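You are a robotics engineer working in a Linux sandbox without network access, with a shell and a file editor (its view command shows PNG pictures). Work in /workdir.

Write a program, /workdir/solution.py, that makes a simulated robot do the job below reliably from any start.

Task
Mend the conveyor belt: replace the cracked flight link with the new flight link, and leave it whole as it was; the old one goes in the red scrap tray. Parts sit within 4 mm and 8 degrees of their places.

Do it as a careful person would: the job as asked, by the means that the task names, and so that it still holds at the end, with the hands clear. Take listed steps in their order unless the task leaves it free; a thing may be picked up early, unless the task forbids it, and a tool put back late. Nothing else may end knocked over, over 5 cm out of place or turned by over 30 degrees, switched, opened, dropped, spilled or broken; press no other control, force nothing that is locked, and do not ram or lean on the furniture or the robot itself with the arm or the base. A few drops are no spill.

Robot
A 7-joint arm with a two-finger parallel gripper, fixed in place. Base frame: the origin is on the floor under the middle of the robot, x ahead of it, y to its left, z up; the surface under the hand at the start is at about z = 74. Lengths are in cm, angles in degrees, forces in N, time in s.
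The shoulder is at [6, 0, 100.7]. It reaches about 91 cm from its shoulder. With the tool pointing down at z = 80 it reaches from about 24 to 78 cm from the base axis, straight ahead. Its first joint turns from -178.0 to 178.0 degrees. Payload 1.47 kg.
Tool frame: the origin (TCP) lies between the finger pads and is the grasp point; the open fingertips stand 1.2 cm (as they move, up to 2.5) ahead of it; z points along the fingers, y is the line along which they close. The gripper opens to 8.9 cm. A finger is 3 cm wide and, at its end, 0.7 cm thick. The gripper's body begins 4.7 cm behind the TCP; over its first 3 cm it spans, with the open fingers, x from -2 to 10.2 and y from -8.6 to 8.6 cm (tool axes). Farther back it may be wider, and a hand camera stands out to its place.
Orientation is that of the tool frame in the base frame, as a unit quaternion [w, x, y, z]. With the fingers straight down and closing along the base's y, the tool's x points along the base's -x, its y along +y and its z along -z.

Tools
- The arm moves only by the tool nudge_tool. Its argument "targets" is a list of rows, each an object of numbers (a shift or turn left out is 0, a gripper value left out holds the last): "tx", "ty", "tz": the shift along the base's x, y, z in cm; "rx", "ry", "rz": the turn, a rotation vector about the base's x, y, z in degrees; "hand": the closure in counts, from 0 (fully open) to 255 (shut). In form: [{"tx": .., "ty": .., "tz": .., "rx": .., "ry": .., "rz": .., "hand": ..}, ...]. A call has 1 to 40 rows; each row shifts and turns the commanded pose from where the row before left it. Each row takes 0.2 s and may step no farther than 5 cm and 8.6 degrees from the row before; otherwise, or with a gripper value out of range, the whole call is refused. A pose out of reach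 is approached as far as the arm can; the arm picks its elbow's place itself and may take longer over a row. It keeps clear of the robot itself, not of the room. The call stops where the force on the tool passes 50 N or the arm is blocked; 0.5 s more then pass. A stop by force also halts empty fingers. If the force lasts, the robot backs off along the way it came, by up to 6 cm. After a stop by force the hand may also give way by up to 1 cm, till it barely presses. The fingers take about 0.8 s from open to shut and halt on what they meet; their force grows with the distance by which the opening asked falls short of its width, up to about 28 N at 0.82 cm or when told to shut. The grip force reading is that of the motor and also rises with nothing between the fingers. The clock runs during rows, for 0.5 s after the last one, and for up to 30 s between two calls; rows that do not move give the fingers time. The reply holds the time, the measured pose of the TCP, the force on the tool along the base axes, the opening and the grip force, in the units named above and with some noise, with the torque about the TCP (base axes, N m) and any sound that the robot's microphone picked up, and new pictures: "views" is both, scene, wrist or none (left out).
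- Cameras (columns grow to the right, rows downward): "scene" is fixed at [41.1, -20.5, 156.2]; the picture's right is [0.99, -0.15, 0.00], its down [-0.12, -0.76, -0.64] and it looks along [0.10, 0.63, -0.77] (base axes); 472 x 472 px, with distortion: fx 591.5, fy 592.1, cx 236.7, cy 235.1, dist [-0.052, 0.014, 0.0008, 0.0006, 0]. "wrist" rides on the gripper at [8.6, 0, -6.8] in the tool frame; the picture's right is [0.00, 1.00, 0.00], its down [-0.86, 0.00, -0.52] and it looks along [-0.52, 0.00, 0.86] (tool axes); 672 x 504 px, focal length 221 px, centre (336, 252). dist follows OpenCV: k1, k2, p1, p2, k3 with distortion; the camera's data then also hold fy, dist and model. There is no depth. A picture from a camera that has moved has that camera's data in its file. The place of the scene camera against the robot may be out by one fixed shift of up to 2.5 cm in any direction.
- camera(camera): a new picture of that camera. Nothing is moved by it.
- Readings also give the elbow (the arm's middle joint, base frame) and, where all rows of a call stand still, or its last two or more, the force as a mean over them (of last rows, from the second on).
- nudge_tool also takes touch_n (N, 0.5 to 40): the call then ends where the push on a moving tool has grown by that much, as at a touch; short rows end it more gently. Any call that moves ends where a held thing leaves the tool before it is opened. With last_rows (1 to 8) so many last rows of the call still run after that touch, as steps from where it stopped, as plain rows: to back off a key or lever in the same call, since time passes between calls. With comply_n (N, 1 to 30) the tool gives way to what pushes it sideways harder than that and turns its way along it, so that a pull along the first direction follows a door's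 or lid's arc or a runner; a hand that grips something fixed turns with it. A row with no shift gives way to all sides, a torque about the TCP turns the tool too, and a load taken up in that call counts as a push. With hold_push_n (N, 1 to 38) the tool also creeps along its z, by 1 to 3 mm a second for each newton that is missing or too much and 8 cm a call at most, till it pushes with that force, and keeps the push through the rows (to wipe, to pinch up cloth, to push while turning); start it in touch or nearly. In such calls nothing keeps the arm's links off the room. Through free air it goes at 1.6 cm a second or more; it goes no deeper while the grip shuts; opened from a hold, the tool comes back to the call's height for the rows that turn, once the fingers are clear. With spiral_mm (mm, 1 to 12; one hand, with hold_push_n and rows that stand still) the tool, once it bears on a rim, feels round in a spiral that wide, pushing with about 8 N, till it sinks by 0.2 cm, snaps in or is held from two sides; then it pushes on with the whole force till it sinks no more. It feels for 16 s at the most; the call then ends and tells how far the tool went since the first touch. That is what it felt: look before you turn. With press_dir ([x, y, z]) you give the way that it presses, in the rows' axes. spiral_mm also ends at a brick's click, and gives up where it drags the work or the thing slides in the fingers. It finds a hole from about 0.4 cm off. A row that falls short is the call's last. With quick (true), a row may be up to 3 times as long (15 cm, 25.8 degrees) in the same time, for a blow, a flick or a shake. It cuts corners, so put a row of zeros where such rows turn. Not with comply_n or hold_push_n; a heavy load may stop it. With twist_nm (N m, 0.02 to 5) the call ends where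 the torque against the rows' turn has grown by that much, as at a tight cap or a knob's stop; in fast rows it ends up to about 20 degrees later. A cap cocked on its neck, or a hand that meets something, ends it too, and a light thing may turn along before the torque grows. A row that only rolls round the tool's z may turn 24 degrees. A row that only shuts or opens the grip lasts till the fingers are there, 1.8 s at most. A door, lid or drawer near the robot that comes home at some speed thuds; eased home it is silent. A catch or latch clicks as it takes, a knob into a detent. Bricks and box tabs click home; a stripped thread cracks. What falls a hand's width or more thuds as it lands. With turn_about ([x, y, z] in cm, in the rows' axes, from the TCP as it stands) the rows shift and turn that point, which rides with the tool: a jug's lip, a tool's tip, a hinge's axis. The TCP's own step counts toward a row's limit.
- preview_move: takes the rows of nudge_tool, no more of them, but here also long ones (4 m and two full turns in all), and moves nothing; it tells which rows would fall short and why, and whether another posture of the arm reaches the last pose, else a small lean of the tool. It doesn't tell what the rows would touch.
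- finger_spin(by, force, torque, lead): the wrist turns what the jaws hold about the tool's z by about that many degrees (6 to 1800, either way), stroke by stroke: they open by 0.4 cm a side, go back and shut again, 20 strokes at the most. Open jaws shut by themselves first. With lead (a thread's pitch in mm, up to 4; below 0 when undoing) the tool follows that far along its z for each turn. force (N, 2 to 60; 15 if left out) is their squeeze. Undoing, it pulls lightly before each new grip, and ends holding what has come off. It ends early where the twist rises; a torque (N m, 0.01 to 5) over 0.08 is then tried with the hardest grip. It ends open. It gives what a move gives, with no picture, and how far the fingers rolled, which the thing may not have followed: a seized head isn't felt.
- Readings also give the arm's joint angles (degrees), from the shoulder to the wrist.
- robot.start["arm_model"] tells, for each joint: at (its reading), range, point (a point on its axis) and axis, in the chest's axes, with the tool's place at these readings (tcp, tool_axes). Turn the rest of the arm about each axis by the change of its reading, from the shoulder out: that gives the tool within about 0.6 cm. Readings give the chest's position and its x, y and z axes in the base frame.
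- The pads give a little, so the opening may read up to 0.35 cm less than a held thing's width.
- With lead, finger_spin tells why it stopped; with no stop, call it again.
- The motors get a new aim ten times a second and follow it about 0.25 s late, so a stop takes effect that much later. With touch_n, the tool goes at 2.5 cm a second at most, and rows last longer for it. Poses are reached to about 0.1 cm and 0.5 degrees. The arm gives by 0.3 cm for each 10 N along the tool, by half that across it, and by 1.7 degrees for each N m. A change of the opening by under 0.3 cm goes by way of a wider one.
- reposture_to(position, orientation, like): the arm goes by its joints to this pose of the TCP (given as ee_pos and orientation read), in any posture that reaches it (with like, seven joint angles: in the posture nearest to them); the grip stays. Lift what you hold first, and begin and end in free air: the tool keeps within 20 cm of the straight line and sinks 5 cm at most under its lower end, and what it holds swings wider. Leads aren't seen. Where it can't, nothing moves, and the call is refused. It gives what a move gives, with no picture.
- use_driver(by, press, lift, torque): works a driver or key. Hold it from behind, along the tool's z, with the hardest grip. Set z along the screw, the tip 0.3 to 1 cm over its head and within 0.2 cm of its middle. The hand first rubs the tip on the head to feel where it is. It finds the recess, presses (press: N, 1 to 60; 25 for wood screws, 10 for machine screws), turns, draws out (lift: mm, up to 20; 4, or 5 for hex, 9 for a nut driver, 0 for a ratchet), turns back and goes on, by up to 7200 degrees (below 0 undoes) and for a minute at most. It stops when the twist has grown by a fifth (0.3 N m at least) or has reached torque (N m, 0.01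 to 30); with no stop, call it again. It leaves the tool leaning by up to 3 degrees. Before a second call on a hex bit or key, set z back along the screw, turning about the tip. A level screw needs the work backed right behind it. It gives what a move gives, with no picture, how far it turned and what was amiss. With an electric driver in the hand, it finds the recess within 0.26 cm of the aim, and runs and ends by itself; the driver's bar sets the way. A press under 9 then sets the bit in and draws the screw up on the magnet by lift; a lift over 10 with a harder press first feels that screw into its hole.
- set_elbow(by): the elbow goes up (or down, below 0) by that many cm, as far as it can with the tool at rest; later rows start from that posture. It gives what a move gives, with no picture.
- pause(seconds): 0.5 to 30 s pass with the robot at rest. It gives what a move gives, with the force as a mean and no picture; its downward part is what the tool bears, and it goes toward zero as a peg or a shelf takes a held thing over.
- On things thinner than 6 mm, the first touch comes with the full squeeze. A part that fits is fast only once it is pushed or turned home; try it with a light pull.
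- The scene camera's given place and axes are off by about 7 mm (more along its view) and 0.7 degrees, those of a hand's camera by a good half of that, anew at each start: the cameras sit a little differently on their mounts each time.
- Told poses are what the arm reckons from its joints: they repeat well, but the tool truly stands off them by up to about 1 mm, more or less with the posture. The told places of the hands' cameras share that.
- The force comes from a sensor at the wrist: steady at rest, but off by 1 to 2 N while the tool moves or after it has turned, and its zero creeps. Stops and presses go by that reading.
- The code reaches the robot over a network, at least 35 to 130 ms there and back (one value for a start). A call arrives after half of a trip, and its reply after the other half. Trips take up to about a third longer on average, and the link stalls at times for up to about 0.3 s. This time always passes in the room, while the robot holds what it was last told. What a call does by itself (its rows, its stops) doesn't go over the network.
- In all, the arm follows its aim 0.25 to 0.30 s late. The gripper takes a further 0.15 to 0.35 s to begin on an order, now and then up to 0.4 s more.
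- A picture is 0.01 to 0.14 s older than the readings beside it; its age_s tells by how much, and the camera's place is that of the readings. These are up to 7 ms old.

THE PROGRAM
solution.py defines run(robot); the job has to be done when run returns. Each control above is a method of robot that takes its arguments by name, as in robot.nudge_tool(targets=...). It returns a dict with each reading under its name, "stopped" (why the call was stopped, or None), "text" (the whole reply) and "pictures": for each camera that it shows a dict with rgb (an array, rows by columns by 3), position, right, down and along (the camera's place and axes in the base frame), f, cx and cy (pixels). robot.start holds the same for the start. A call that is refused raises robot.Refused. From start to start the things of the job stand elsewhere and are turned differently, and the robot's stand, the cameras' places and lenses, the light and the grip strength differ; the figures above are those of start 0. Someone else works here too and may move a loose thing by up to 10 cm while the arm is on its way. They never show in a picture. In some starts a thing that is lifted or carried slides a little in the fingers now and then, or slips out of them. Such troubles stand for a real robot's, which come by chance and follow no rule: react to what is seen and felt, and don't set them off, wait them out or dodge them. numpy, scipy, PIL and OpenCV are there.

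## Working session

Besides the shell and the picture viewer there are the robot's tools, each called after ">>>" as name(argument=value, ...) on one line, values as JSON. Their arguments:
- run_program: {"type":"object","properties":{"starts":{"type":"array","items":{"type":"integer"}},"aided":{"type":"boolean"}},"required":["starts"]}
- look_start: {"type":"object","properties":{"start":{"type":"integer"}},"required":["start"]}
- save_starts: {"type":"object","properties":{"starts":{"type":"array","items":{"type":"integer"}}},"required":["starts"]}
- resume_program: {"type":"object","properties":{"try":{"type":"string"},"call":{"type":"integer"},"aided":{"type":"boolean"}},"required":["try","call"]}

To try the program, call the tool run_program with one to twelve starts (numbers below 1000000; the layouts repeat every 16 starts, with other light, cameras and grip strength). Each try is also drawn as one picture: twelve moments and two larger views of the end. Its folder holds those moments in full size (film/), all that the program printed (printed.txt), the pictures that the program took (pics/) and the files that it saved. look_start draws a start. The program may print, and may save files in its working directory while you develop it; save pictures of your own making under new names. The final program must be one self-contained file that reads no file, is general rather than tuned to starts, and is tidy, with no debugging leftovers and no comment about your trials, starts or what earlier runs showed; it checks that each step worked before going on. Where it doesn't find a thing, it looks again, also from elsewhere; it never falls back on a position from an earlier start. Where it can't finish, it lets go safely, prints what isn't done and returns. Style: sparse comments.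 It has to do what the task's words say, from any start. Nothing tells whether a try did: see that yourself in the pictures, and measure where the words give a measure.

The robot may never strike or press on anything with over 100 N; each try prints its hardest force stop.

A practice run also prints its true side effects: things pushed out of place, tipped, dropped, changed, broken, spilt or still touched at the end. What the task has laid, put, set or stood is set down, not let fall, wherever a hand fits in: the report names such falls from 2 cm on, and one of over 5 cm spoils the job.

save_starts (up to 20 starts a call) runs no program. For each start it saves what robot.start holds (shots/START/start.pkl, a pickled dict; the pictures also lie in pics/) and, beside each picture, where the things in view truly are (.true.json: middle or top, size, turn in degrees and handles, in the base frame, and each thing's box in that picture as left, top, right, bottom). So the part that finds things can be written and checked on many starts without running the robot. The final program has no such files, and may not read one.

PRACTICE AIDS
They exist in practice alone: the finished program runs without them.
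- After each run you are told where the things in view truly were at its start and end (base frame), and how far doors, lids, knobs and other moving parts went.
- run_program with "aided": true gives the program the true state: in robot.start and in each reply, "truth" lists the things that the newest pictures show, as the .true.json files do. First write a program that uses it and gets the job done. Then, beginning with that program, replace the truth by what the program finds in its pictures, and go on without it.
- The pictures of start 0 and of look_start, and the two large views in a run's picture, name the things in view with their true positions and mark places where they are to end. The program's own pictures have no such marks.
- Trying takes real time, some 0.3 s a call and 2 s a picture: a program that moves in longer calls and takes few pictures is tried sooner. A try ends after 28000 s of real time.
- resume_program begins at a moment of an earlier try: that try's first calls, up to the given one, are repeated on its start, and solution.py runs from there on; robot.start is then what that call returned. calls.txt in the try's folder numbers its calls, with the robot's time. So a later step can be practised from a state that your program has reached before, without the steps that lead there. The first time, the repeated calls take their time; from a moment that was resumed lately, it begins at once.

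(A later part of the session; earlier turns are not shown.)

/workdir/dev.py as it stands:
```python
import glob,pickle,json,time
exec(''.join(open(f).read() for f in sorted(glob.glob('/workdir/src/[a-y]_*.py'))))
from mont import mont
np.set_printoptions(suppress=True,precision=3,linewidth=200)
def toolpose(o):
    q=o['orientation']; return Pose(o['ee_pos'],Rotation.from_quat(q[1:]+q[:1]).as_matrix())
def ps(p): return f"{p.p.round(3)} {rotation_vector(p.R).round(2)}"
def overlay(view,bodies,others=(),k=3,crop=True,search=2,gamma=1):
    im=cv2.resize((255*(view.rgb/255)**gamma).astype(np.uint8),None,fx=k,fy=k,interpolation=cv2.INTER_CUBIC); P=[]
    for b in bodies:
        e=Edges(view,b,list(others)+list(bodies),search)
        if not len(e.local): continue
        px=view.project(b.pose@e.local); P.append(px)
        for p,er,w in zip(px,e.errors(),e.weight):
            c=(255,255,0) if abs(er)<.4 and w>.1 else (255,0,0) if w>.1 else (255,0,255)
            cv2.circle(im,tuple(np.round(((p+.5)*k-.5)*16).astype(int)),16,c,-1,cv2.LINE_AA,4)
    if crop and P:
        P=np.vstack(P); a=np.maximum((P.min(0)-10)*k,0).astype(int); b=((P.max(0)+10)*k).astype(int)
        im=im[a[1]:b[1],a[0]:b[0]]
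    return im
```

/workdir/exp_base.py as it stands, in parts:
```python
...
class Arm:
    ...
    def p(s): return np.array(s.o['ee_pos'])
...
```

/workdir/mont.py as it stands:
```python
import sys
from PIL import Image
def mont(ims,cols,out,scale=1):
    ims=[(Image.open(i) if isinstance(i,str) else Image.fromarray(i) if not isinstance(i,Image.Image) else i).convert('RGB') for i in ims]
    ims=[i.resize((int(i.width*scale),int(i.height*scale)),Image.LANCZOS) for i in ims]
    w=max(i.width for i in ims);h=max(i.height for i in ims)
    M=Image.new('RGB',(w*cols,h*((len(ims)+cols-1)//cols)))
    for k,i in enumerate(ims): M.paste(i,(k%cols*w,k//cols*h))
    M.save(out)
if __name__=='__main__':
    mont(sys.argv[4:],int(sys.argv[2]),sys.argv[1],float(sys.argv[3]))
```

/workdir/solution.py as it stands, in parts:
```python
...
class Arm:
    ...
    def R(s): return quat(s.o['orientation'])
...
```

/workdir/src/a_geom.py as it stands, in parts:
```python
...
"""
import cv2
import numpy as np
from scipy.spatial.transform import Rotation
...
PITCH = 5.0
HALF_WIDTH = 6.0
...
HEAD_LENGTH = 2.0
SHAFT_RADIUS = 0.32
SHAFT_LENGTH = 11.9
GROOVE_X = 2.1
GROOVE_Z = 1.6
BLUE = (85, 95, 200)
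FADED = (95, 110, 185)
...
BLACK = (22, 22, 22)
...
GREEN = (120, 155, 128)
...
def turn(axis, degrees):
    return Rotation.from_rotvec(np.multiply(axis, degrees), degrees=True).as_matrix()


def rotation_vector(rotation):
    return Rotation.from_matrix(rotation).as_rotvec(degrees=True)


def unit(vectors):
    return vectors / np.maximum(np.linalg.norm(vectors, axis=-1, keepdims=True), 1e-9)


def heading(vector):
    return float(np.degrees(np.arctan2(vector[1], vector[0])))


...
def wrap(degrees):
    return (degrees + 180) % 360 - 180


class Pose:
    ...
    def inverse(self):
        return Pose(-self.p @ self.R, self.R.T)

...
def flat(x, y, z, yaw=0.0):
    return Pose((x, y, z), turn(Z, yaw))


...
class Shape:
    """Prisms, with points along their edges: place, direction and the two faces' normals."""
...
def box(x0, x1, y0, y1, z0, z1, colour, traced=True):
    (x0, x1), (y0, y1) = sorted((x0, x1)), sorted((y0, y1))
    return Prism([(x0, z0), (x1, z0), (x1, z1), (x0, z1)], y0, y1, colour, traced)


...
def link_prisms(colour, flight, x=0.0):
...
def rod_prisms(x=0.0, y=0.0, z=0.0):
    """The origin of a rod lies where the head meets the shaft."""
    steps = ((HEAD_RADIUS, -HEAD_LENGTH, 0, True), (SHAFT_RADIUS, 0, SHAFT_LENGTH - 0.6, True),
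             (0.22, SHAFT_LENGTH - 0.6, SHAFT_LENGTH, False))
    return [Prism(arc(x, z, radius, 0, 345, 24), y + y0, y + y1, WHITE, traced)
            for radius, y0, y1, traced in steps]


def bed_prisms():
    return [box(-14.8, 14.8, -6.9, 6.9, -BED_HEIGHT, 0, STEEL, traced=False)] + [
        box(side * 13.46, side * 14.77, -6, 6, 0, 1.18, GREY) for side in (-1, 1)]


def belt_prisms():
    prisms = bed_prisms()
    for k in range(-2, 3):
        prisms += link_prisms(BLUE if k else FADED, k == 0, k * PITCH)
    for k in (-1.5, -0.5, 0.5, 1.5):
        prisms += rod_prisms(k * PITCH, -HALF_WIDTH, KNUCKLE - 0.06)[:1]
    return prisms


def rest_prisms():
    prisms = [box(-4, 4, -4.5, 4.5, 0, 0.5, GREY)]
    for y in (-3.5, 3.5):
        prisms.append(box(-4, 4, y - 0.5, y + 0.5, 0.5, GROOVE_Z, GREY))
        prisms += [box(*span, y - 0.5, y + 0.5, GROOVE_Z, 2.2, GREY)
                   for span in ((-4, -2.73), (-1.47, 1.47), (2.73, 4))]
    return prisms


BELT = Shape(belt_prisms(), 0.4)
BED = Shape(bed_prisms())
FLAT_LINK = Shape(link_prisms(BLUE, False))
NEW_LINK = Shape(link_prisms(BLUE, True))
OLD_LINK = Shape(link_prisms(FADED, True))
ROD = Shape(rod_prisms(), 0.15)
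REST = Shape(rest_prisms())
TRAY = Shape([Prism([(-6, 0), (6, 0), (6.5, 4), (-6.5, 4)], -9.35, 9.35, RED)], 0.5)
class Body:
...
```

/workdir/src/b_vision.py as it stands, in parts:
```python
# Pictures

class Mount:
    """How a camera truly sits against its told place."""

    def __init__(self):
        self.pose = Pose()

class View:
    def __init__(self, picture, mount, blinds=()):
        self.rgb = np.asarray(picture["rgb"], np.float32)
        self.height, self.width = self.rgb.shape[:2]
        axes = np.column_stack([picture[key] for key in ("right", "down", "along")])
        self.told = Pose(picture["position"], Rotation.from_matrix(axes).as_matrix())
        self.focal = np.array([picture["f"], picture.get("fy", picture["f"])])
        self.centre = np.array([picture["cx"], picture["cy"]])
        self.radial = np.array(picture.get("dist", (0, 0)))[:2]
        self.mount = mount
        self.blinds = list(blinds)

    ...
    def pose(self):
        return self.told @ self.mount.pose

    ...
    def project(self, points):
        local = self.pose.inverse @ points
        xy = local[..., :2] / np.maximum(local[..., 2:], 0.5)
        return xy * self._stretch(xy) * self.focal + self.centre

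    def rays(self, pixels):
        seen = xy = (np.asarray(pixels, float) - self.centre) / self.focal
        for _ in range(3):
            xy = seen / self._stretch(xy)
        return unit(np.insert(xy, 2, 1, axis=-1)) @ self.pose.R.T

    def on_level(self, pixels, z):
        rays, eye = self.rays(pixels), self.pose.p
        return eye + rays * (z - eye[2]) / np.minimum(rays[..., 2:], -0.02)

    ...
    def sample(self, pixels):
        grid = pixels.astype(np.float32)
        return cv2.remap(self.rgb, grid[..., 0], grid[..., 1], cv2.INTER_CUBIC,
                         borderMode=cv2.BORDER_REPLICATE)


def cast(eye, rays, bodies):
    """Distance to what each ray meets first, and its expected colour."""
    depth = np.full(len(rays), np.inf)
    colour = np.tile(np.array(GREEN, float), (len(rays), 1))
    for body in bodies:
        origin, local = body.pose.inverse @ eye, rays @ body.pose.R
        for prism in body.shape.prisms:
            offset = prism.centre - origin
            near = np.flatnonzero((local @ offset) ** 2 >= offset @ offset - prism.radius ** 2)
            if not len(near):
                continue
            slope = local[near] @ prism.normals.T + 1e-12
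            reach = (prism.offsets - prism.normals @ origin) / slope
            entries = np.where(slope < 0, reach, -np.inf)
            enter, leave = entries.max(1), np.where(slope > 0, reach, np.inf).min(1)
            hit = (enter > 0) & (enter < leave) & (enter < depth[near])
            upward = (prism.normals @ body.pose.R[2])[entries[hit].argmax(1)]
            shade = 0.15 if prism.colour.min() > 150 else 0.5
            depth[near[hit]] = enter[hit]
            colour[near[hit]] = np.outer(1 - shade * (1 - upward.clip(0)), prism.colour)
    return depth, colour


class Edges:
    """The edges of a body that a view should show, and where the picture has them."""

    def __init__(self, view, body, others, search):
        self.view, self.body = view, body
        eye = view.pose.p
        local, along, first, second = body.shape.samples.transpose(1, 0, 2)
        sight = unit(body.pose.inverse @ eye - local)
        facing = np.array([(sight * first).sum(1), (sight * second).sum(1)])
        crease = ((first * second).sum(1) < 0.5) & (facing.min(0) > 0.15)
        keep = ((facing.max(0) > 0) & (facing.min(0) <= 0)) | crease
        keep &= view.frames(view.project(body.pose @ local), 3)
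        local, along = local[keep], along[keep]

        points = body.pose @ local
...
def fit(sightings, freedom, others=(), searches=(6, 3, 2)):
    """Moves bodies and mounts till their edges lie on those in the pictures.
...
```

View /workdir/pics/z.png

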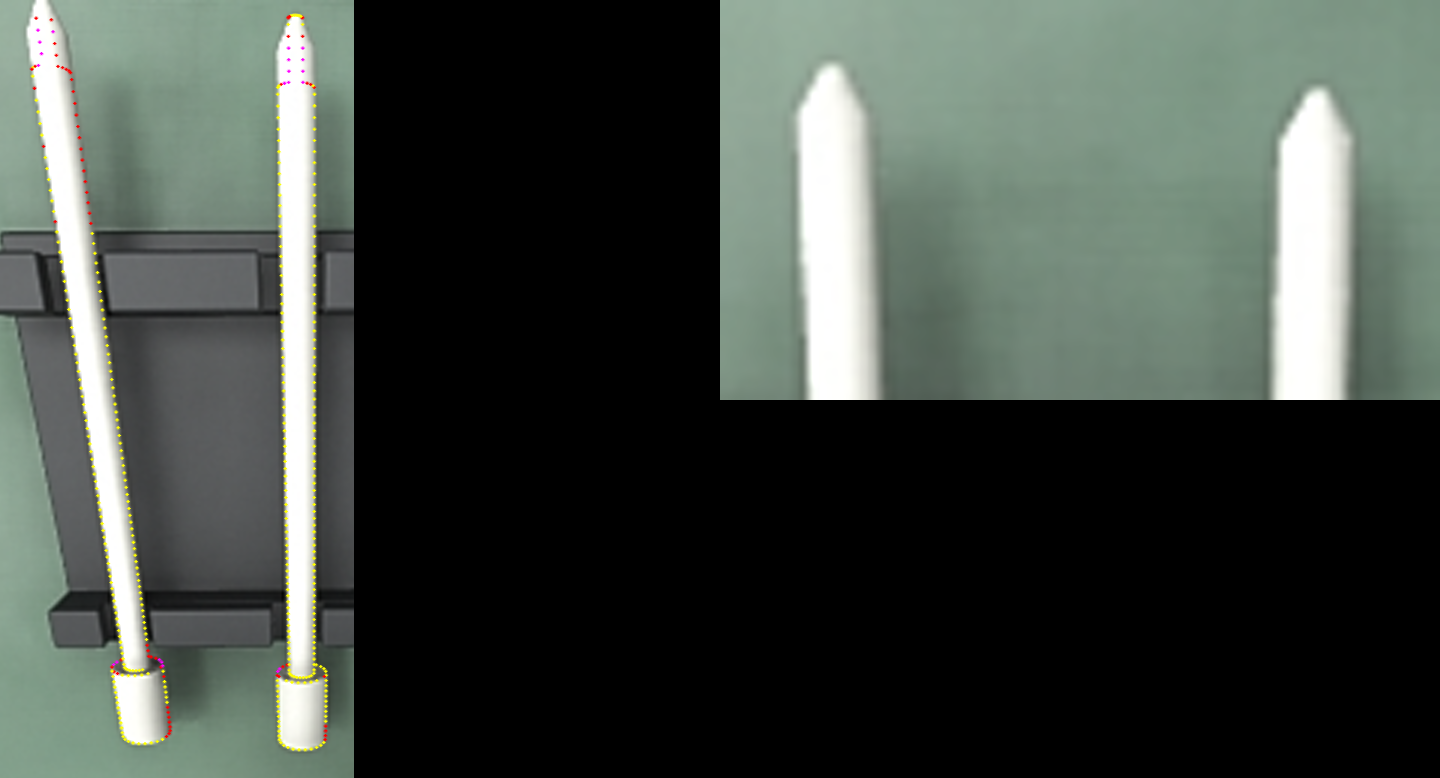

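```bash
cd /workdir; python3 - <<'E'
s=open('src/a_geom.py').read()
s=s.replace("SHAFT_RADIUS = 0.32","SHAFT_RADIUS = 0.33")
s=s.replace('''BELT = Shape(belt''','''def fingertip(gap):
    """How far the fingertips stand ahead of the TCP."""
    return float(np.interp(gap, (0, 1.3, 3, 5, 7, 8.9), (2.55, 2.52, 2.42, 2.18, 1.77, 1.2)))


def hand_shape(gap):
    """A generous hull of the hand, in the tool's frame."""
    half, tip = gap / 2, fingertip(gap)
    spans = [(-4.5, 4.2, -7, 7, -30, -5.3), (4.2, 12, -4, 4, -13, -5.3)]
    for side in (-1, 1):
        spans += [(-1.7, 1.7, side * (half - 0.1), side * (half + 1.2), tip - 5, tip + 0.15),
                  (-2, 2.2, side * (half - 0.2), side * (half + 2.9), -12, tip - 4),
                  (-2, 2, side * half, side * (6 + 0.7 * half), -12, tip - 5.5)]
    return Shape([box(*span, BLACK, traced=False) for span in spans])


BELT = Shape(belt''')
s=s.replace('''import cv2
''','''from functools import cached_property

import cv2
''')
open('src/a_geom.py','w').write(s)
s=open('src/b_vision.py').read()
s=s.replace('''        self.rgb = np.asarray(picture["rgb"], np.float32)
''','''        self.rgb = balanced(np.asarray(picture["rgb"], np.float32))
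''')
s=s.replace('''class View:
''','''def balanced(rgb):
    """Takes out brightness and colour cast, going by the green bench."""
    pixels = cv2.blur(rgb, (5, 5))[::4, ::4].reshape(-1, 3)
    red, green, blue = pixels.T
    bench = pixels[(green > 1.1 * red) & (green > 1.02 * blue) & (green > 45)]
    if len(bench) < 30:
        return rgb
    return rgb * (GREEN / np.median(bench, axis=0)).astype(np.float32)


class View:
''')
s=s.replace('''                         borderMode=cv2.BORDER_REPLICATE)
''','''                         borderMode=cv2.BORDER_REPLICATE)

    @cached_property
    def colours(self):
        red, green, blue = cv2.split(cv2.GaussianBlur(self.rgb, (0, 0), 0.7))
        bench = (green > 1.14 * red) & (green > 1.08 * blue) & (green > 30)
        blues = (blue > 1.36 * green + 3) & (blue > 1.55 * red + 3)
        reds = (red > 1.7 * green + 5) & (red > 1.7 * blue + 5)
        plain = ~(bench | blues | reds)
        return {"bench": bench, "blue": blues, "red": reds,
                "dark": plain & (green < 115), "white": plain & (red > 140)}

    @cached_property
    def hidden(self):
        grid = np.stack(np.meshgrid(np.arange(1.5, self.width, 4),
                                    np.arange(1.5, self.height, 4)), axis=-1)
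        depth = cast(self.pose.p, self.rays(grid.reshape(-1, 2)), self.blinds)[0]
        coarse = np.isfinite(depth).reshape(grid.shape[:2]).astype(np.uint8)
        return grown(cv2.resize(coarse, (self.width, self.height)), 2)

    def silhouette(self, bodies):
        mask = np.zeros((self.height, self.width), np.uint8)
        for body in bodies:
            corners = body.pose @ body.shape.corners
            pixels = np.round(16 * self.project(corners).clip(-9000, 9000)).astype(np.int32)
            ahead = (self.pose.inverse @ corners)[:, 2] > 0.5
            cuts = np.cumsum([len(prism.corners) for prism in body.shape.prisms])[:-1]
            for part, shown in zip(np.split(pixels, cuts), np.split(ahead, cuts)):
                if shown.all():
                    cv2.fillConvexPoly(mask, cv2.convexHull(part), 1, shift=4)
        return mask.view(bool)


def grown(mask, pixels):
    disc = cv2.getStructuringElement(cv2.MORPH_ELLIPSE, (2 * pixels + 1,) * 2)
    return cv2.dilate(mask.astype(np.uint8), disc) > 0


def centroid(mask):
    moments = cv2.moments(mask.view(np.uint8), binaryImage=True)
    return np.array([moments["m10"], moments["m01"]]) / max(moments["m00"], 1)
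''')
s+='''def blobs(view, mask, level, smallest, largest):
    """Patches of a mask that stand on the bench and show about that many square cm."""
    count, labels, stats, centres = cv2.connectedComponentsWithStats(
        grown(mask, 1).view(np.uint8))
    for k in 1 + np.argsort(-stats[1:, cv2.CC_STAT_AREA])[:25]:
        place = view.on_level(centres[k], level)
        local = view.pose.inverse @ place
        patch = mask & (labels == k)
        area = patch.sum() * local[2] ** 3 / np.linalg.norm(local) / view.focal.prod()
        if smallest < area < largest and np.hypot(*place[:2]) < 115:
            rim = grown(patch, 6) & ~grown(patch, 3) & ~view.hidden
            if rim.any() and view.colours["bench"][rim].mean() > 0.12:
                yield patch


def overlap(view, body, patch, open_area):
    drawn = view.silhouette([body]) & open_area
    return np.count_nonzero(drawn & patch) / max(np.count_nonzero(drawn | patch), 1)


def find_standing(view, shape, colour, foot, known=()):
    """The upright body of this shape that best explains a patch of that colour, or None."""
    size = np.ptp(shape.corners, axis=0)
    level = foot + shape.corners[:, 2].max() / 2
    open_area = ~(view.hidden | grown(view.silhouette(known), 3))
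    mask = view.colours[colour] & open_area
    found = []
    for patch in blobs(view, mask, level, 0.15 * size[0] * size[1], 1.6 * size[0] * size[1]):
        middle = view.on_level(centroid(patch), level)
        guesses = []
        for yaw in range(0, 360, 12):
            body = Body(shape, flat(*middle[:2], foot, yaw))
            for _ in range(2):
                drawn = view.silhouette([body]) & open_area
                if drawn.any():
                    body.pose += middle - view.on_level(centroid(drawn), level)
            guesses.append((overlap(view, body, patch, open_area), body))
        scores = np.array([score for score, _ in guesses])
        peaks = (scores >= np.roll(scores, 1)) & (scores >= np.roll(scores, -1))
        for k in np.argsort(-scores * peaks)[:4]:
            body = guesses[k][1]
            if peaks[k] and scores[k] > 0.45:
                share = fit([(view, body)], {body: ON_BENCH}, known, (8, 4, 2))
                found.append((share + overlap(view, body, patch, open_area), body))
    score, body = max(found, key=lambda pair: pair[0], default=(0, None))
    DBG.append(sorted((round(s, 2) for s, _ in found), reverse=True))  # DEV
    return body if score > 1.2 else None


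'''
s=s.replace('''# Pictures
''','''# Pictures

DBG = []  # DEV
ON_BENCH = (3, 3, 0, 0, 0, 20)

''')
open('src/b_vision.py','w').write(s)
E
cat >> dev.py <<'E'
def truth(i):
    T={}
    for f in ('scene','wrist'):
        for t in json.load(open(f'/workdir/shots/{i}/pics/000_{f}.true.json'))['things']: T[t['name']]=t
    Bf=flat(0,0,0,-45); c=np.round(Bf.inverse@T['cracked flight link']['centre']); belt=Bf@flat(c[0],c[1],77)
    n=T['new flight link']
    return dict(belt=belt,rest=belt@flat(-17,-16,-3),tray=belt@flat(29,-5,-3),new=flat(*n['centre'][:2],74,n['yaw']))
def err(b,t,sym=360):
    if b is None: return 'NONE'
    d=t.inverse@(b.pose if hasattr(b,'pose') else b); return f"{d.p.round(2)} {(d.yaw+sym/2)%sym-sym/2:.2f}"
E
cat > t_coarse.py <<'E'
from dev import *
import sys
for i in map(int,sys.argv[2:]):
    d=pickle.load(open(f'shots/{i}/start.pkl','rb')); T=truth(i); t=time.time()
    v=View(d['pictures'][sys.argv[1]],Mount(),[Body(hand_shape(d['finger_gap']),toolpose(d))])
    DBG.clear()
    belt=find_standing(v,BELT,'blue',77); K=[belt] if belt else []
    new=find_standing(v,NEW_LINK,'blue',74,K); rest=find_standing(v,REST,'dark',74,K); tray=find_standing(v,TRAY,'red',74,K)
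    print(i,'belt',err(belt,T['belt']),DBG[0][:3],'new',err(new,T['new']),DBG[1][:3],'rest',err(rest,T['rest'],180),DBG[2][::2],'tray',err(tray,T['tray'],180),DBG[3][:1],round(time.time()-t,1))
E
python3 t_coarse.py scene $(seq 0 15)
```

```text
0 belt NONE [] new [ 0.9   0.75 -0.  ] 0.53 [np.float64(1.84), np.float64(1.43), np.float64(0.9)] rest [ 1.12  0.08 -0.  ] 0.37 [np.float64(1.7), np.float64(1.02), np.float64(0.75)] tray [0.95 0.51 0.  ] 0.52 [np.float64(1.74)] 0.9
1 belt [ 0.18  0.36 -0.  ] -0.26 [np.float64(1.54), np.float64(1.12)] new [-0.24 -0.6  -0.  ] -0.09 [np.float64(1.72), np.float64(0.86)] rest [-0.02  0.49 -0.  ] -0.43 [np.float64(1.73), np.float64(1.27), np.float64(1.23), np.float64(1.11)] tray [-0.01  0.35 -0.  ] -0.95 [np.float64(1.88)] 0.5
2 belt NONE [np.float64(0.78), np.float64(0.7)] new [-0.97  1.2  -0.  ] 0.35 [np.float64(1.86), np.float64(1.42)] rest [-1.45  0.26 -0.  ] 1.01 [np.float64(1.65), np.float64(1.19)] tray [-2.62  0.55 -0.  ] 0.60 [np.float64(1.6)] 0.6
3 belt NONE [np.float64(0.72), np.float64(0.72)] new [ 2.23 -0.51 -0.  ] -0.41 [np.float64(1.67), np.float64(1.24)] rest [-2.04 -0.73 -0.  ] -0.01 [np.float64(1.43), np.float64(1.1)] tray [-4.24 -1.37 -0.  ] 0.81 [np.float64(1.37)] 0.5
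4 belt NONE [np.float64(0.96), np.float64(0.85)] new [-0.63  0.11 -0.  ] -0.44 [np.float64(1.71), np.float64(0.93)] rest [-0.08 -0.16 -0.  ] -0.24 [np.float64(1.72), np.float64(1.13)] tray [-0.98 -0.68 -0.  ] 0.13 [np.float64(1.72)] 0.6
5 belt [-0.64  0.33 -0.  ] -0.15 [np.float64(1.55), np.float64(1.12)] new [-0.08  0.66 -0.  ] -0.43 [np.float64(1.87), np.float64(1.12), np.float64(1.12)] rest [-0.73  0.43  0.  ] -0.25 [np.float64(1.73), np.float64(1.18)] tray [-0.94  0.35 -0.  ] -0.61 [np.float64(1.85)] 0.4
6 belt NONE [np.float64(0.88), np.float64(0.85)] new [-2.2   1.74 -0.  ] 0.23 [np.float64(1.7), np.float64(1.27)] rest [ 2.33  0.91 -0.  ] 0.17 [np.float64(1.57), np.float64(1.02)] tray [ 1.53  0.63 -0.  ] -0.05 [np.float64(1.44)] 0.5
7 belt NONE [np.float64(0.83), np.float64(0.75)] new [ 1.74  1.64 -0.  ] -1.04 [np.float64(1.65), np.float64(1.33)] rest [ 1.72  0.33 -0.  ] -0.54 [np.float64(1.59), np.float64(1.07)] tray [ 0.95 -0.4  -0.  ] 0.29 [np.float64(1.22)] 0.9
8 belt [-0.51 -0.94 -0.  ] 0.08 [np.float64(1.46), np.float64(1.1)] new [ 0.7  -0.68 -0.  ] 0.34 [np.float64(1.83), np.float64(0.85), np.float64(0.75)] rest [-0.38 -0.89 -0.  ] 0.18 [np.float64(1.74), np.float64(1.27), np.float64(1.22), np.float64(1.07)] tray [-0.96 -1.   -0.  ] 0.15 [np.float64(1.9)] 0.8
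9 belt NONE [np.float64(0.9), np.float64(0.83)] new [ 0.76 -0.85 -0.  ] -0.70 [np.float64(1.81), np.float64(1.17)] rest [-1.31 -0.47 -0.  ] -0.67 [np.float64(1.71), np.float64(1.15), np.float64(1.07), np.float64(1.02)] tray [-2.56 -1.09 -0.  ] 0.11 [np.float64(1.7)] 0.8
10 belt NONE [np.float64(0.88), np.float64(0.75)] new [-0.71 -2.1  -0.  ] -0.59 [np.float64(1.68), np.float64(1.34)] rest [ 1.75 -0.12 -0.  ] -0.08 [np.float64(1.57), np.float64(1.56)] tray [ 1.25 -0.51 -0.  ] 0.30 [np.float64(1.7)] 0.8
11 belt NONE [] new [ 0.06 -1.85 -0.  ] 0.18 [np.float64(1.63), np.float64(1.01), np.float64(0.84)] rest [-0.94 -1.3  -0.  ] 0.87 [np.float64(1.68), np.float64(1.2), np.float64(1.11), np.float64(1.07)] tray [-2.11 -1.37 -0.  ] 1.06 [np.float64(1.68)] 1.2
12 belt NONE [] new [-2.68  0.15 -0.  ] -0.89 [np.float64(1.56), np.float64(1.29), np.float64(0.88)] rest [ 1.89 -0.22 -0.  ] 0.29 [np.float64(1.4), np.float64(0.96), np.float64(0.69), np.float64(0.68)] tray NONE [np.float64(0.84)] 1.5
13 belt NONE [np.float64(0.89), np.float64(0.81)] new [-1.   -0.76 -0.  ] 0.14 [np.float64(1.82), np.float64(1.39)] rest [ 0.38 -0.84 -0.  ] -0.38 [np.float64(1.69), np.float64(1.09), np.float64(0.85), np.float64(0.71)] tray [-0.34 -1.18 -0.  ] -0.07 [np.float64(1.77)] 1.2
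14 belt [-1.38 -0.45 -0.  ] 0.15 [np.float64(1.28), np.float64(0.9)] new [-0.32 -0.89 -0.  ] 0.00 [np.float64(1.69), np.float64(0.82)] rest [-1.26 -0.23 -0.  ] -0.26 [np.float64(1.68), np.float64(1.05)] tray [-1.96 -0.53 -0.  ] 0.38 [np.float64(1.75)] 1.0
15 belt NONE [np.float64(0.85), np.float64(0.85)] new [ 1.71 -0.01 -0.  ] -1.41 [np.float64(1.64), np.float64(1.34), np.float64(1.33)] rest [ 1.02  0.51 -0.  ] -0.19 [np.float64(1.5), np.float64(0.99), np.float64(0.88), np.float64(0.82)] tray [ 0.07 -0.01 -0.  ] -0.18 [np.float64(1.46)] 1.4
```

```bash
cd /workdir; python3 - <<'E'
s=open('src/a_geom.py').read()
a=s.index("def belt_prisms"); b=s.index("def rest_prisms")
s=s[:a]+s[b:]
s=s.replace("BELT = Shape(belt_prisms(), 0.4)\nBED = Shape(bed_prisms())\n",'''BED = Shape(bed_prisms())
CHAIN = Shape([prism for k in range(-2, 3)
               for prism in link_prisms(BLUE if k else FADED, k == 0, k * PITCH)], 0.4)
BELT = Shape(BED.prisms + CHAIN.prisms + [rod_prisms(k * PITCH, -HALF_WIDTH, ROD_Z)[0]
                                          for k in (-1.5, -0.5, 0.5, 1.5)], 0.4)
''')
s=s.replace("GROOVE_X = 2.1","ROD_Z = 0.85\nGROOVE_X = 2.1")
open('src/a_geom.py','w').write(s)
s=open('src/b_vision.py').read()
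s=s.replace('''                share = fit([(view, body)], {body: ON_BENCH}, known, (8, 4, 2))
                found.append((share + overlap(view, body, patch, open_area), body))
''','''                share = fit([(view, body)], {body: (3, 3, 1, 0, 0, 20)}, known, (8, 4, 2))
                found.append((share + overlap(view, body, patch, open_area), body))
                body.pose.p = view.on_level(view.project(body.pose.p), foot)
''').replace("round(s, 2)","round(float(s), 2)")
open('src/b_vision.py','w').write(s)
E
sed -i "s/belt=find_standing(v,BELT,'blue',77); K=\[belt\]/belt=find_standing(v,CHAIN,'blue',77); K=[Body(BELT,belt.pose)]/" t_coarse.py; python3 t_coarse.py scene $(seq 0 15); python3 - <<'E'
from dev import *
ims=[]
for i,c in ((0,'scene'),(2,'scene'),(11,'scene'),(12,'scene'),(15,'scene'),(13,'scene')):
    d=pickle.load(open(f'shots/{i}/start.pkl','rb')); v=View(d['pictures'][c],Mount(),[Body(hand_shape(d['finger_gap']),toolpose(d))])
    im=np.full(v.rgb.shape,128,np.uint8)
    for k,col in dict(bench=(0,160,0),blue=(0,0,255),red=(255,0,0),dark=(0,0,0),white=(255,255,255)).items(): im[v.colours[k]]=col
    im[v.hidden]=im[v.hidden]//2+[100,100,0]
    ims.append(im)
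L=pickle.load(open('runs/003_start0/log.pkl','rb'))
for o in (L[6],L[17]):
    v=View(o['pictures']['wrist'],Mount(),[Body(hand_shape(o['finger_gap']),toolpose(o))]); im=v.rgb.clip(0,255).astype(np.uint8);im[v.hidden]=im[v.hidden]//2+[100,100,0]; ims.append(cv2.resize(im,(472,354)))
mont(ims,4,'pics/z.png',.8)
E
```

```text
0 belt NONE [] new [0.87 0.76 0.  ] 0.49 [1.85, 1.45, 0.92] rest [1.13 0.08 0.  ] 0.43 [1.67, 1.07, 0.75] tray [ 0.94  0.56 -0.  ] 0.49 [1.78] 1.2
1 belt [0.15 0.39 0.  ] -0.18 [1.75, 1.31] new [-0.24 -0.6   0.  ] -0.05 [1.73, 0.88] rest [-0.02  0.49  0.  ] -0.42 [1.74, 1.3, 1.25, 1.11] tray [-0.    0.37  0.  ] -0.94 [1.9] 0.8
2 belt [-1.97  0.2   0.  ] 0.69 [1.67, 1.22] new [-0.95  1.21  0.  ] 0.45 [1.89, 1.51] rest [-1.45  0.25  0.  ] 0.89 [1.74, 1.2] tray [-2.67  0.6   0.  ] 0.48 [1.69] 0.7
3 belt [-3.02 -1.39  0.  ] -0.23 [1.66, 1.26] new [ 2.18 -0.6   0.  ] -0.32 [1.86, 1.42] rest [-2.16 -0.78  0.  ] 0.08 [1.72, 1.12] tray [-4.41 -1.38  0.  ] 0.36 [1.75] 0.7
4 belt [-0.35 -0.53 -0.  ] -0.16 [1.73, 1.31] new [-0.63  0.14  0.  ] -0.63 [1.79, 0.92] rest [-0.07 -0.15  0.  ] -0.26 [1.77, 1.17] tray [-1.01 -0.45  0.  ] -0.04 [1.86] 0.6
5 belt [-0.65  0.36  0.  ] -0.12 [1.76, 1.32] new [-0.07  0.66  0.  ] -0.42 [1.87, 1.12, 1.12] rest [-0.73  0.43  0.  ] -0.24 [1.73, 1.15] tray [-0.94  0.38  0.  ] -0.57 [1.9] 0.7
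6 belt [1.98 0.52 0.  ] 0.11 [1.71, 1.35] new [-2.18  1.74  0.  ] -0.06 [1.75, 1.29] rest [2.37 0.88 0.  ] 0.14 [1.65, 1.04] tray [1.43 0.7  0.  ] 0.11 [1.75] 0.7
7 belt [ 1.72 -0.29  0.  ] -0.72 [1.71, 1.34] new [1.65 1.7  0.  ] -1.31 [1.79, 1.41] rest [1.77 0.36 0.  ] -0.59 [1.71, 1.11] tray [ 0.96 -0.53  0.  ] -0.72 [1.63] 0.8
8 belt [-0.53 -0.94  0.  ] -0.02 [1.77, 1.29] new [ 0.7  -0.69  0.  ] 0.30 [1.85, 0.86, 0.76] rest [-0.37 -0.89  0.  ] 0.15 [1.76, 1.26, 1.21, 1.05] tray [-0.98 -1.    0.  ] 0.23 [1.91] 0.8
9 belt [-1.63 -0.89  0.  ] -0.55 [1.74, 1.33] new [ 0.75 -0.87  0.  ] -0.88 [1.87, 1.2] rest [-1.35 -0.49  0.  ] -0.58 [1.77, 1.13, 1.07, 0.99] tray [-2.63 -1.04  0.  ] -0.61 [1.93] 0.5
10 belt [ 1.59 -0.5   0.  ] -0.13 [1.67, 1.31] new [-0.65 -2.07  0.  ] 0.08 [1.73, 1.36] rest [ 1.78 -0.14  0.  ] -0.11 [1.66, 1.66] tray [ 1.21 -0.53  0.  ] 0.00 [1.82] 0.5
11 belt NONE [] new [ 0.04 -1.89  0.  ] 0.48 [1.74, 1.02, 0.84] rest [-0.93 -1.3   0.  ] 0.62 [1.75, 1.19, 1.15, 1.09] tray [-2.15 -1.14  0.  ] 0.81 [1.84] 0.8
12 belt NONE [] new [-2.53  0.28  0.  ] 0.31 [1.78, 1.42, 0.88] rest [ 1.99 -0.24  0.  ] 0.17 [1.58, 0.97, 0.67, 0.67] tray [ 0.66 -0.28  0.  ] 0.08 [1.25] 0.7
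13 belt [ 0.08 -1.15  0.  ] -0.08 [1.63, 1.35] new [-0.96 -0.77  0.  ] -0.16 [1.88, 1.43] rest [ 0.37 -0.85  0.  ] -0.25 [1.72, 1.08, 0.85, 0.64] tray [-0.3  -1.15  0.  ] -0.05 [1.79] 0.6
14 belt [-1.45 -0.48  0.  ] -0.15 [1.72, 1.31] new [-0.32 -0.91  0.  ] -0.13 [1.72, 0.84] rest [-1.25 -0.23  0.  ] -0.25 [1.71, 1.07] tray [-1.96 -0.44  0.  ] -0.17 [1.92] 0.4
15 belt [0.89 0.02 0.  ] 0.03 [1.58, 1.35] new [ 1.6  -0.04  0.  ] -1.01 [1.75, 1.4, 1.39] rest [1.05 0.46 0.  ] 0.00 [1.56, 0.97] tray [0.21 0.17 0.  ] -0.16 [1.73] 0.6
```

View /workdir/pics/z.png

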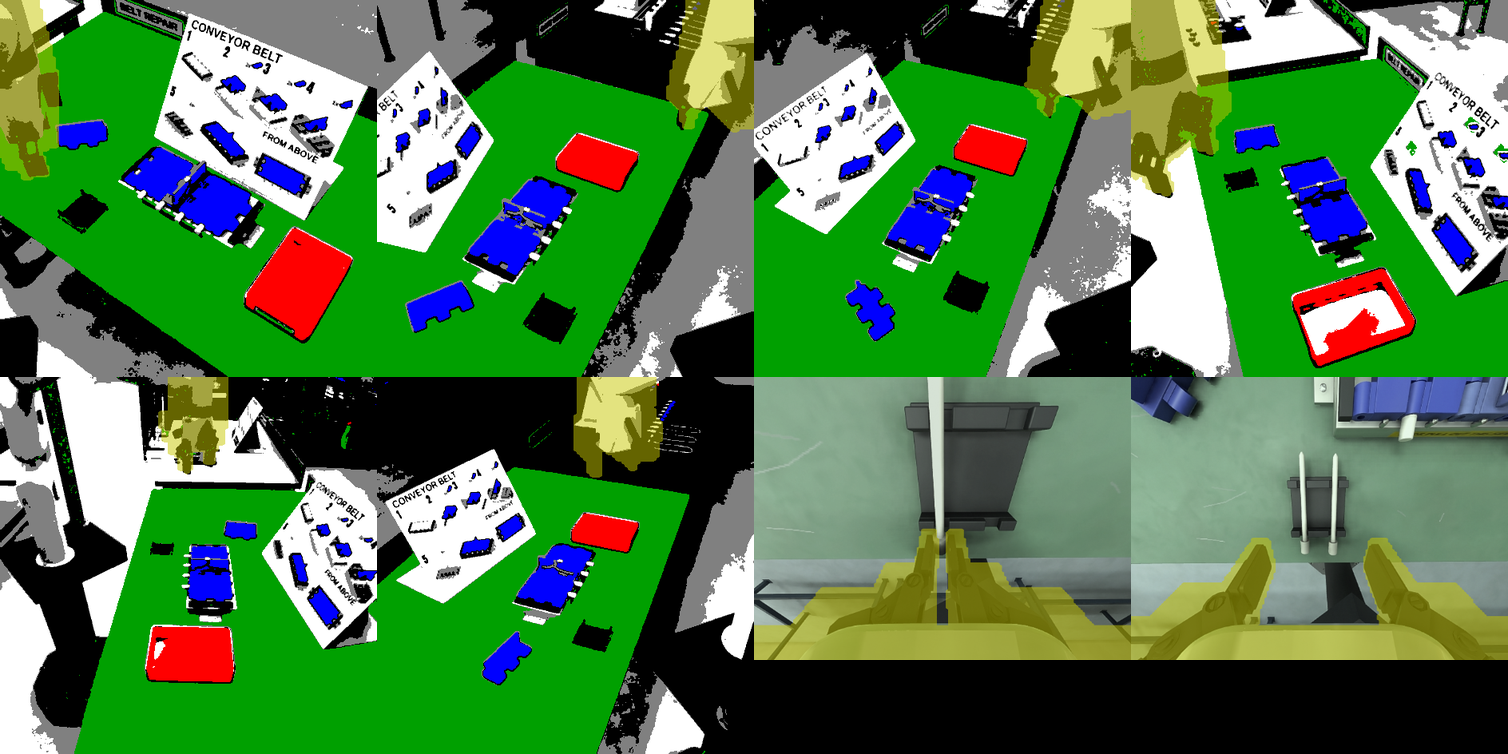

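```bash
cd /workdir; python3 - <<'E'
s=open('src/b_vision.py').read()
s=s.replace("(blue > 1.36 * green + 3) & (blue > 1.55 * red + 3)","(blue > 1.28 * green + 3) & (blue > 1.45 * red + 3)").replace("(red > 1.7 * green + 5) & (red > 1.7 * blue + 5)","(red > 1.25 * green + 10) & (red > 1.25 * blue + 10)")
s=s.replace("grown(patch, 6) & ~grown(patch, 3)","grown(patch, 14) & ~grown(patch, 4)")
open('src/b_vision.py','w').write(s)
E
cat > src/c_arm.py <<'E'
# The arm

WIDE_OPEN = 8.9
ROW_KEYS = ("tx", "ty", "tz", "rx", "ry", "rz")
# Fingers down and closing along x, with the hand's camera toward +y.
FINGERS_DOWN = np.array([[0.0, 1, 0], [1, 0, 0], [0, 0, -1]])


class Trouble(Exception):
    """A step that can't be done."""


def downward(x, y, z, pitch=0.0, roll=0.0):
    """A tool pose; with pitch, the fingers point toward +y."""
    return Pose((x, y, z), turn(Y, roll) @ turn(X, pitch) @ FINGERS_DOWN)


class Arm:
    def __init__(self, robot):
        self.robot = robot
        self.reading = robot.start
        self.aim = self.pose
        self.mounts = {"wrist": Mount(), "scene": Mount()}
        model = robot.start["arm_model"]
        shoulder, elbow, wrist, flange = np.array(model["point"])[[1, 3, 5, 6]]
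        self.shoulder = shoulder + robot.start["chest position"]
        self.length = np.linalg.norm(elbow - shoulder) + np.linalg.norm(wrist - elbow)
        hand, along = model["tcp"] - wrist, unit(model["tcp"] - flange)
        self.hand_length = hand @ along
        self.hand_offset = np.linalg.norm(np.cross(hand, along))

    @property
    def pose(self):
        w, x, y, z = self.reading["orientation"]
        return Pose(self.reading["ee_pos"], Rotation.from_quat([x, y, z, w]).as_matrix())

    @property
    def gap(self):
        return self.reading["finger_gap"]

    def azimuth(self, point):
        return heading(point - self.shoulder)

    def reaches(self, pose, spare=1.2):
        x, y, z = pose.inverse @ self.shoulder
        stretch = np.hypot(np.hypot(x, y) - self.hand_offset, z + self.hand_length)
        return stretch < self.length - spare

    def wrist_turn(self, pose):
        """Roughly where the last joint stands at this pose."""
        return wrap(self.azimuth(pose.p) - heading(pose.R[:, 0]))

    def leaned_to_reach(self, pose, pivot=None):
        """The pose, with the fingers pointing as far outward as it takes to get there."""
        pivot = Pose(pose.p if pivot is None else pivot)
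        axis = unit(np.cross(pose.p - self.shoulder, Z))
        for lean in range(0, 51, 2):
            leaned = pivot @ Pose(R=turn(axis, lean)) @ pivot.inverse @ pose
            if self.reaches(leaned):
                return leaned
        while not self.reaches(leaned):
            leaned += np.cross(axis, Z)
        return leaned

    def view_of(self, picture, camera):
        return View(picture, self.mounts[camera], [Body(hand_shape(self.gap), self.pose)])

    def look(self, camera="wrist"):
        return self.view_of(self.robot.camera(camera=camera)["pictures"][camera], camera)

    def _path(self, goals, step):
        """Poses a row apart; the wrist turns the way that keeps it within its range."""
        path = [self.aim]
        wrist = self.reading["joint angles"][6]
        for goal in goals:
            start = path[-1]
            spin = wrap(heading(goal.R[:, 1]) - heading(start.R[:, 1]))
            wrist += wrap(self.azimuth(goal.p) - self.azimuth(start.p)) - spin
            laps = round((wrist - self.wrist_turn(goal)) / 360)
            spin, wrist = spin + 360 * laps, wrist - 360 * laps
            lean = rotation_vector(turn(Z, -spin) @ goal.R @ start.R.T)
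            count = int(np.ceil(max(np.linalg.norm(goal.p - start.p) / step,
                                    (abs(spin) + np.linalg.norm(lean)) / 8, 1)))
            path += [Pose(start.p + share * (goal.p - start.p),
                          turn(Z, share * spin) @ turn(lean, share) @ start.R)
                     for share in np.arange(1, count + 1) / count]
        return path

    def move(self, *goals, step=3.0, gap=None, touch=None):
        """Goes through the poses. False if a touch or a stop ended the move early."""
        path = self._path(goals, step)
        options = {} if touch is None else {"touch_n": touch}
        for first in range(0, len(path) - 1, 39):
            part = path[first:first + 40]
            rows = [dict(zip(ROW_KEYS, np.r_[b.p - a.p, rotation_vector(b.R @ a.R.T)].tolist()))
                    for a, b in zip(part, part[1:])]
            if gap is not None:
                rows[0]["hand"] = round(255 * (1 - gap / WIDE_OPEN))
            self.reading = self.robot.nudge_tool(targets=rows + [{}], **options)
            self.aim = self._aim_after(part)
            if self.reading["stopped"] or self.aim is not part[-1]:
                return False
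        return True

    def _aim_after(self, path):
        pose, aim = self.pose, path[-1]
        if self.reading["stopped"]:
            aims = [Pose(a.p + share * (b.p - a.p), a.R if share < 0.5 else b.R)
                    for a, b in zip(path, path[1:]) for share in np.linspace(0, 1, 41)]
            aim = min(aims, key=lambda other: np.linalg.norm(other.p - pose.p))
        off = aim.inverse @ pose
        astray = np.linalg.norm(off.p) > 0.6 or np.linalg.norm(rotation_vector(off.R)) > 2.5
        return pose if astray else aim

    def go(self, *goals, **options):
        if not self.move(*goals, **options):
            raise Trouble(f"the arm didn't get to {goals[-1].p.round(1)}")

    def grip(self, gap=0.0):
        rows = [{"hand": round(255 * (1 - gap / WIDE_OPEN))}, {}, {}, {}]
        self.reading = self.robot.nudge_tool(targets=rows)


E
cat > spy.py <<'E'
import pickle as _pk, time as _tm
class Spy:
    def __init__(s,r):
        s.r=r; s.start=r.start; s.Refused=r.Refused; s.n=0; s.last=r.start; s.f=open('log.pkl','wb'); s.k=0
        s.B=Pose(R=turn(Z,-45)); s.save(r.start)
    def save(s,o):
        for c,p in (o.get('pictures') or {}).items():
            _pk.dump(dict(call=s.n,cam=c,pic=p,ee_pos=s.last['ee_pos'],orientation=s.last['orientation'],finger_gap=s.last['finger_gap'],truth=o.get('truth')),s.f); s.f.flush(); s.k+=1
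    def __getattr__(s,name):
        def call(**kw):
            o=getattr(s.r,name)(**kw); s.n+=1
            if 'ee_pos' in o: s.last=o
            s.save(o)
            if name=='camera':
                print(f'  #{s.n} pic {s.k-1}',kw['camera'])
            else:
                ex={k:v for k,v in o.items() if k not in('stopped','text','t','ee_pos','orientation','wrist_force','ft_torque','finger_gap','grasp_force','joint angles','elbow',"joints allow a turn about the tool's z of",'chest position','chest axes','truth','pictures','mean force') and not k.startswith('stopped in')}
                print(f"  #{s.n} t{o['t']}",(s.B.inverse@o['ee_pos']).round(2).tolist(),'F',(np.array(o['wrist_force'])@s.B.R).round(1).tolist(),'g',o['finger_gap'],'J',[round(j) for j in o['joint angles']],(o['stopped'] or '')[:60],ex or '')
            return o
        return call
_run=run
def run(robot):
    global SPY
    np.set_printoptions(suppress=True,precision=2,linewidth=200)
    SPY=Spy(robot)
    try: _run(SPY)
    finally: print(' '*2500)
def ps(p,rel=True):
    p=SPY.B.inverse@p if rel else p
    return f"{p.p.round(2)} {rotation_vector(p.R).round(2)}"
E
cat > exp1.py <<'E'
def run(robot):
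    arm=Arm(robot)
    v=arm.view_of(robot.start['pictures']['scene'],'scene')
    b=find_standing(v,CHAIN,'blue',77).pose
    arm.go(b@downward(0,-13,19,15),step=4)
    b=find_standing(arm.look(),CHAIN,'blue',77).pose
    for yaw,y,z,pitch in ((60,-4,11,10),(-60,-4,11,10),(0,-12,7,30),(0,-5,10,0)):
        arm.go(b@flat(0,0,0,yaw)@downward(0,y,z,pitch)); arm.look()
    arm.go(b@downward(-2,-15,7,25)); arm.look()
    for x,y in ((0,-13),(-8,-22)):
        arm.go(b@downward(x,y,1),gap=1.3); arm.look()
        arm.move(b@downward(x,y,-2),step=.1,touch=2)
        arm.move(arm.aim+Z)
E
cat src/[a-c]_*.py exp1.py spy.py > solution.py;  python3 t_coarse.py scene 0 2 11 12 15
```

```text
0 belt [0.83 0.25 0.  ] 0.71 [1.81, 1.41] new [0.87 0.76 0.  ] 0.49 [1.88, 1.47] rest [1.13 0.08 0.  ] 0.43 [1.67, 1.07, 0.75] tray [0.94 0.56 0.  ] 0.50 [1.8] 0.8
2 belt [-1.97  0.2   0.  ] 0.69 [1.76, 1.31] new [-0.95  1.21  0.  ] 0.45 [1.91, 1.52] rest [-1.45  0.25  0.  ] 0.89 [1.74, 1.2] tray [-2.67  0.6   0.  ] 0.47 [1.73] 0.7
11 belt [-1.48 -1.46  0.  ] 0.40 [1.75, 1.35] new [ 0.04 -1.89  0.  ] 0.48 [1.77, 0.85] rest [-0.93 -1.3   0.  ] 0.62 [1.75, 1.19, 1.15, 1.09] tray [-2.15 -1.14  0.  ] 0.81 [1.88] 0.9
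12 belt [ 1.52 -0.67  0.  ] 0.18 [1.7, 1.35] new [-2.53  0.28  0.  ] 0.31 [1.81, 1.45] rest [ 1.99 -0.24  0.  ] 0.17 [1.58, 0.97] tray [ 0.66 -0.28  0.  ] 0.08 [1.67] 0.6
15 belt [0.89 0.02 0.  ] 0.02 [1.66, 1.43] new [ 1.6  -0.04  0.  ] -1.01 [1.77, 1.41, 1.41] rest [1.05 0.46 0.  ] 0.00 [1.56, 0.97] tray [0.21 0.17 0.  ] -0.16 [1.78] 0.6
```

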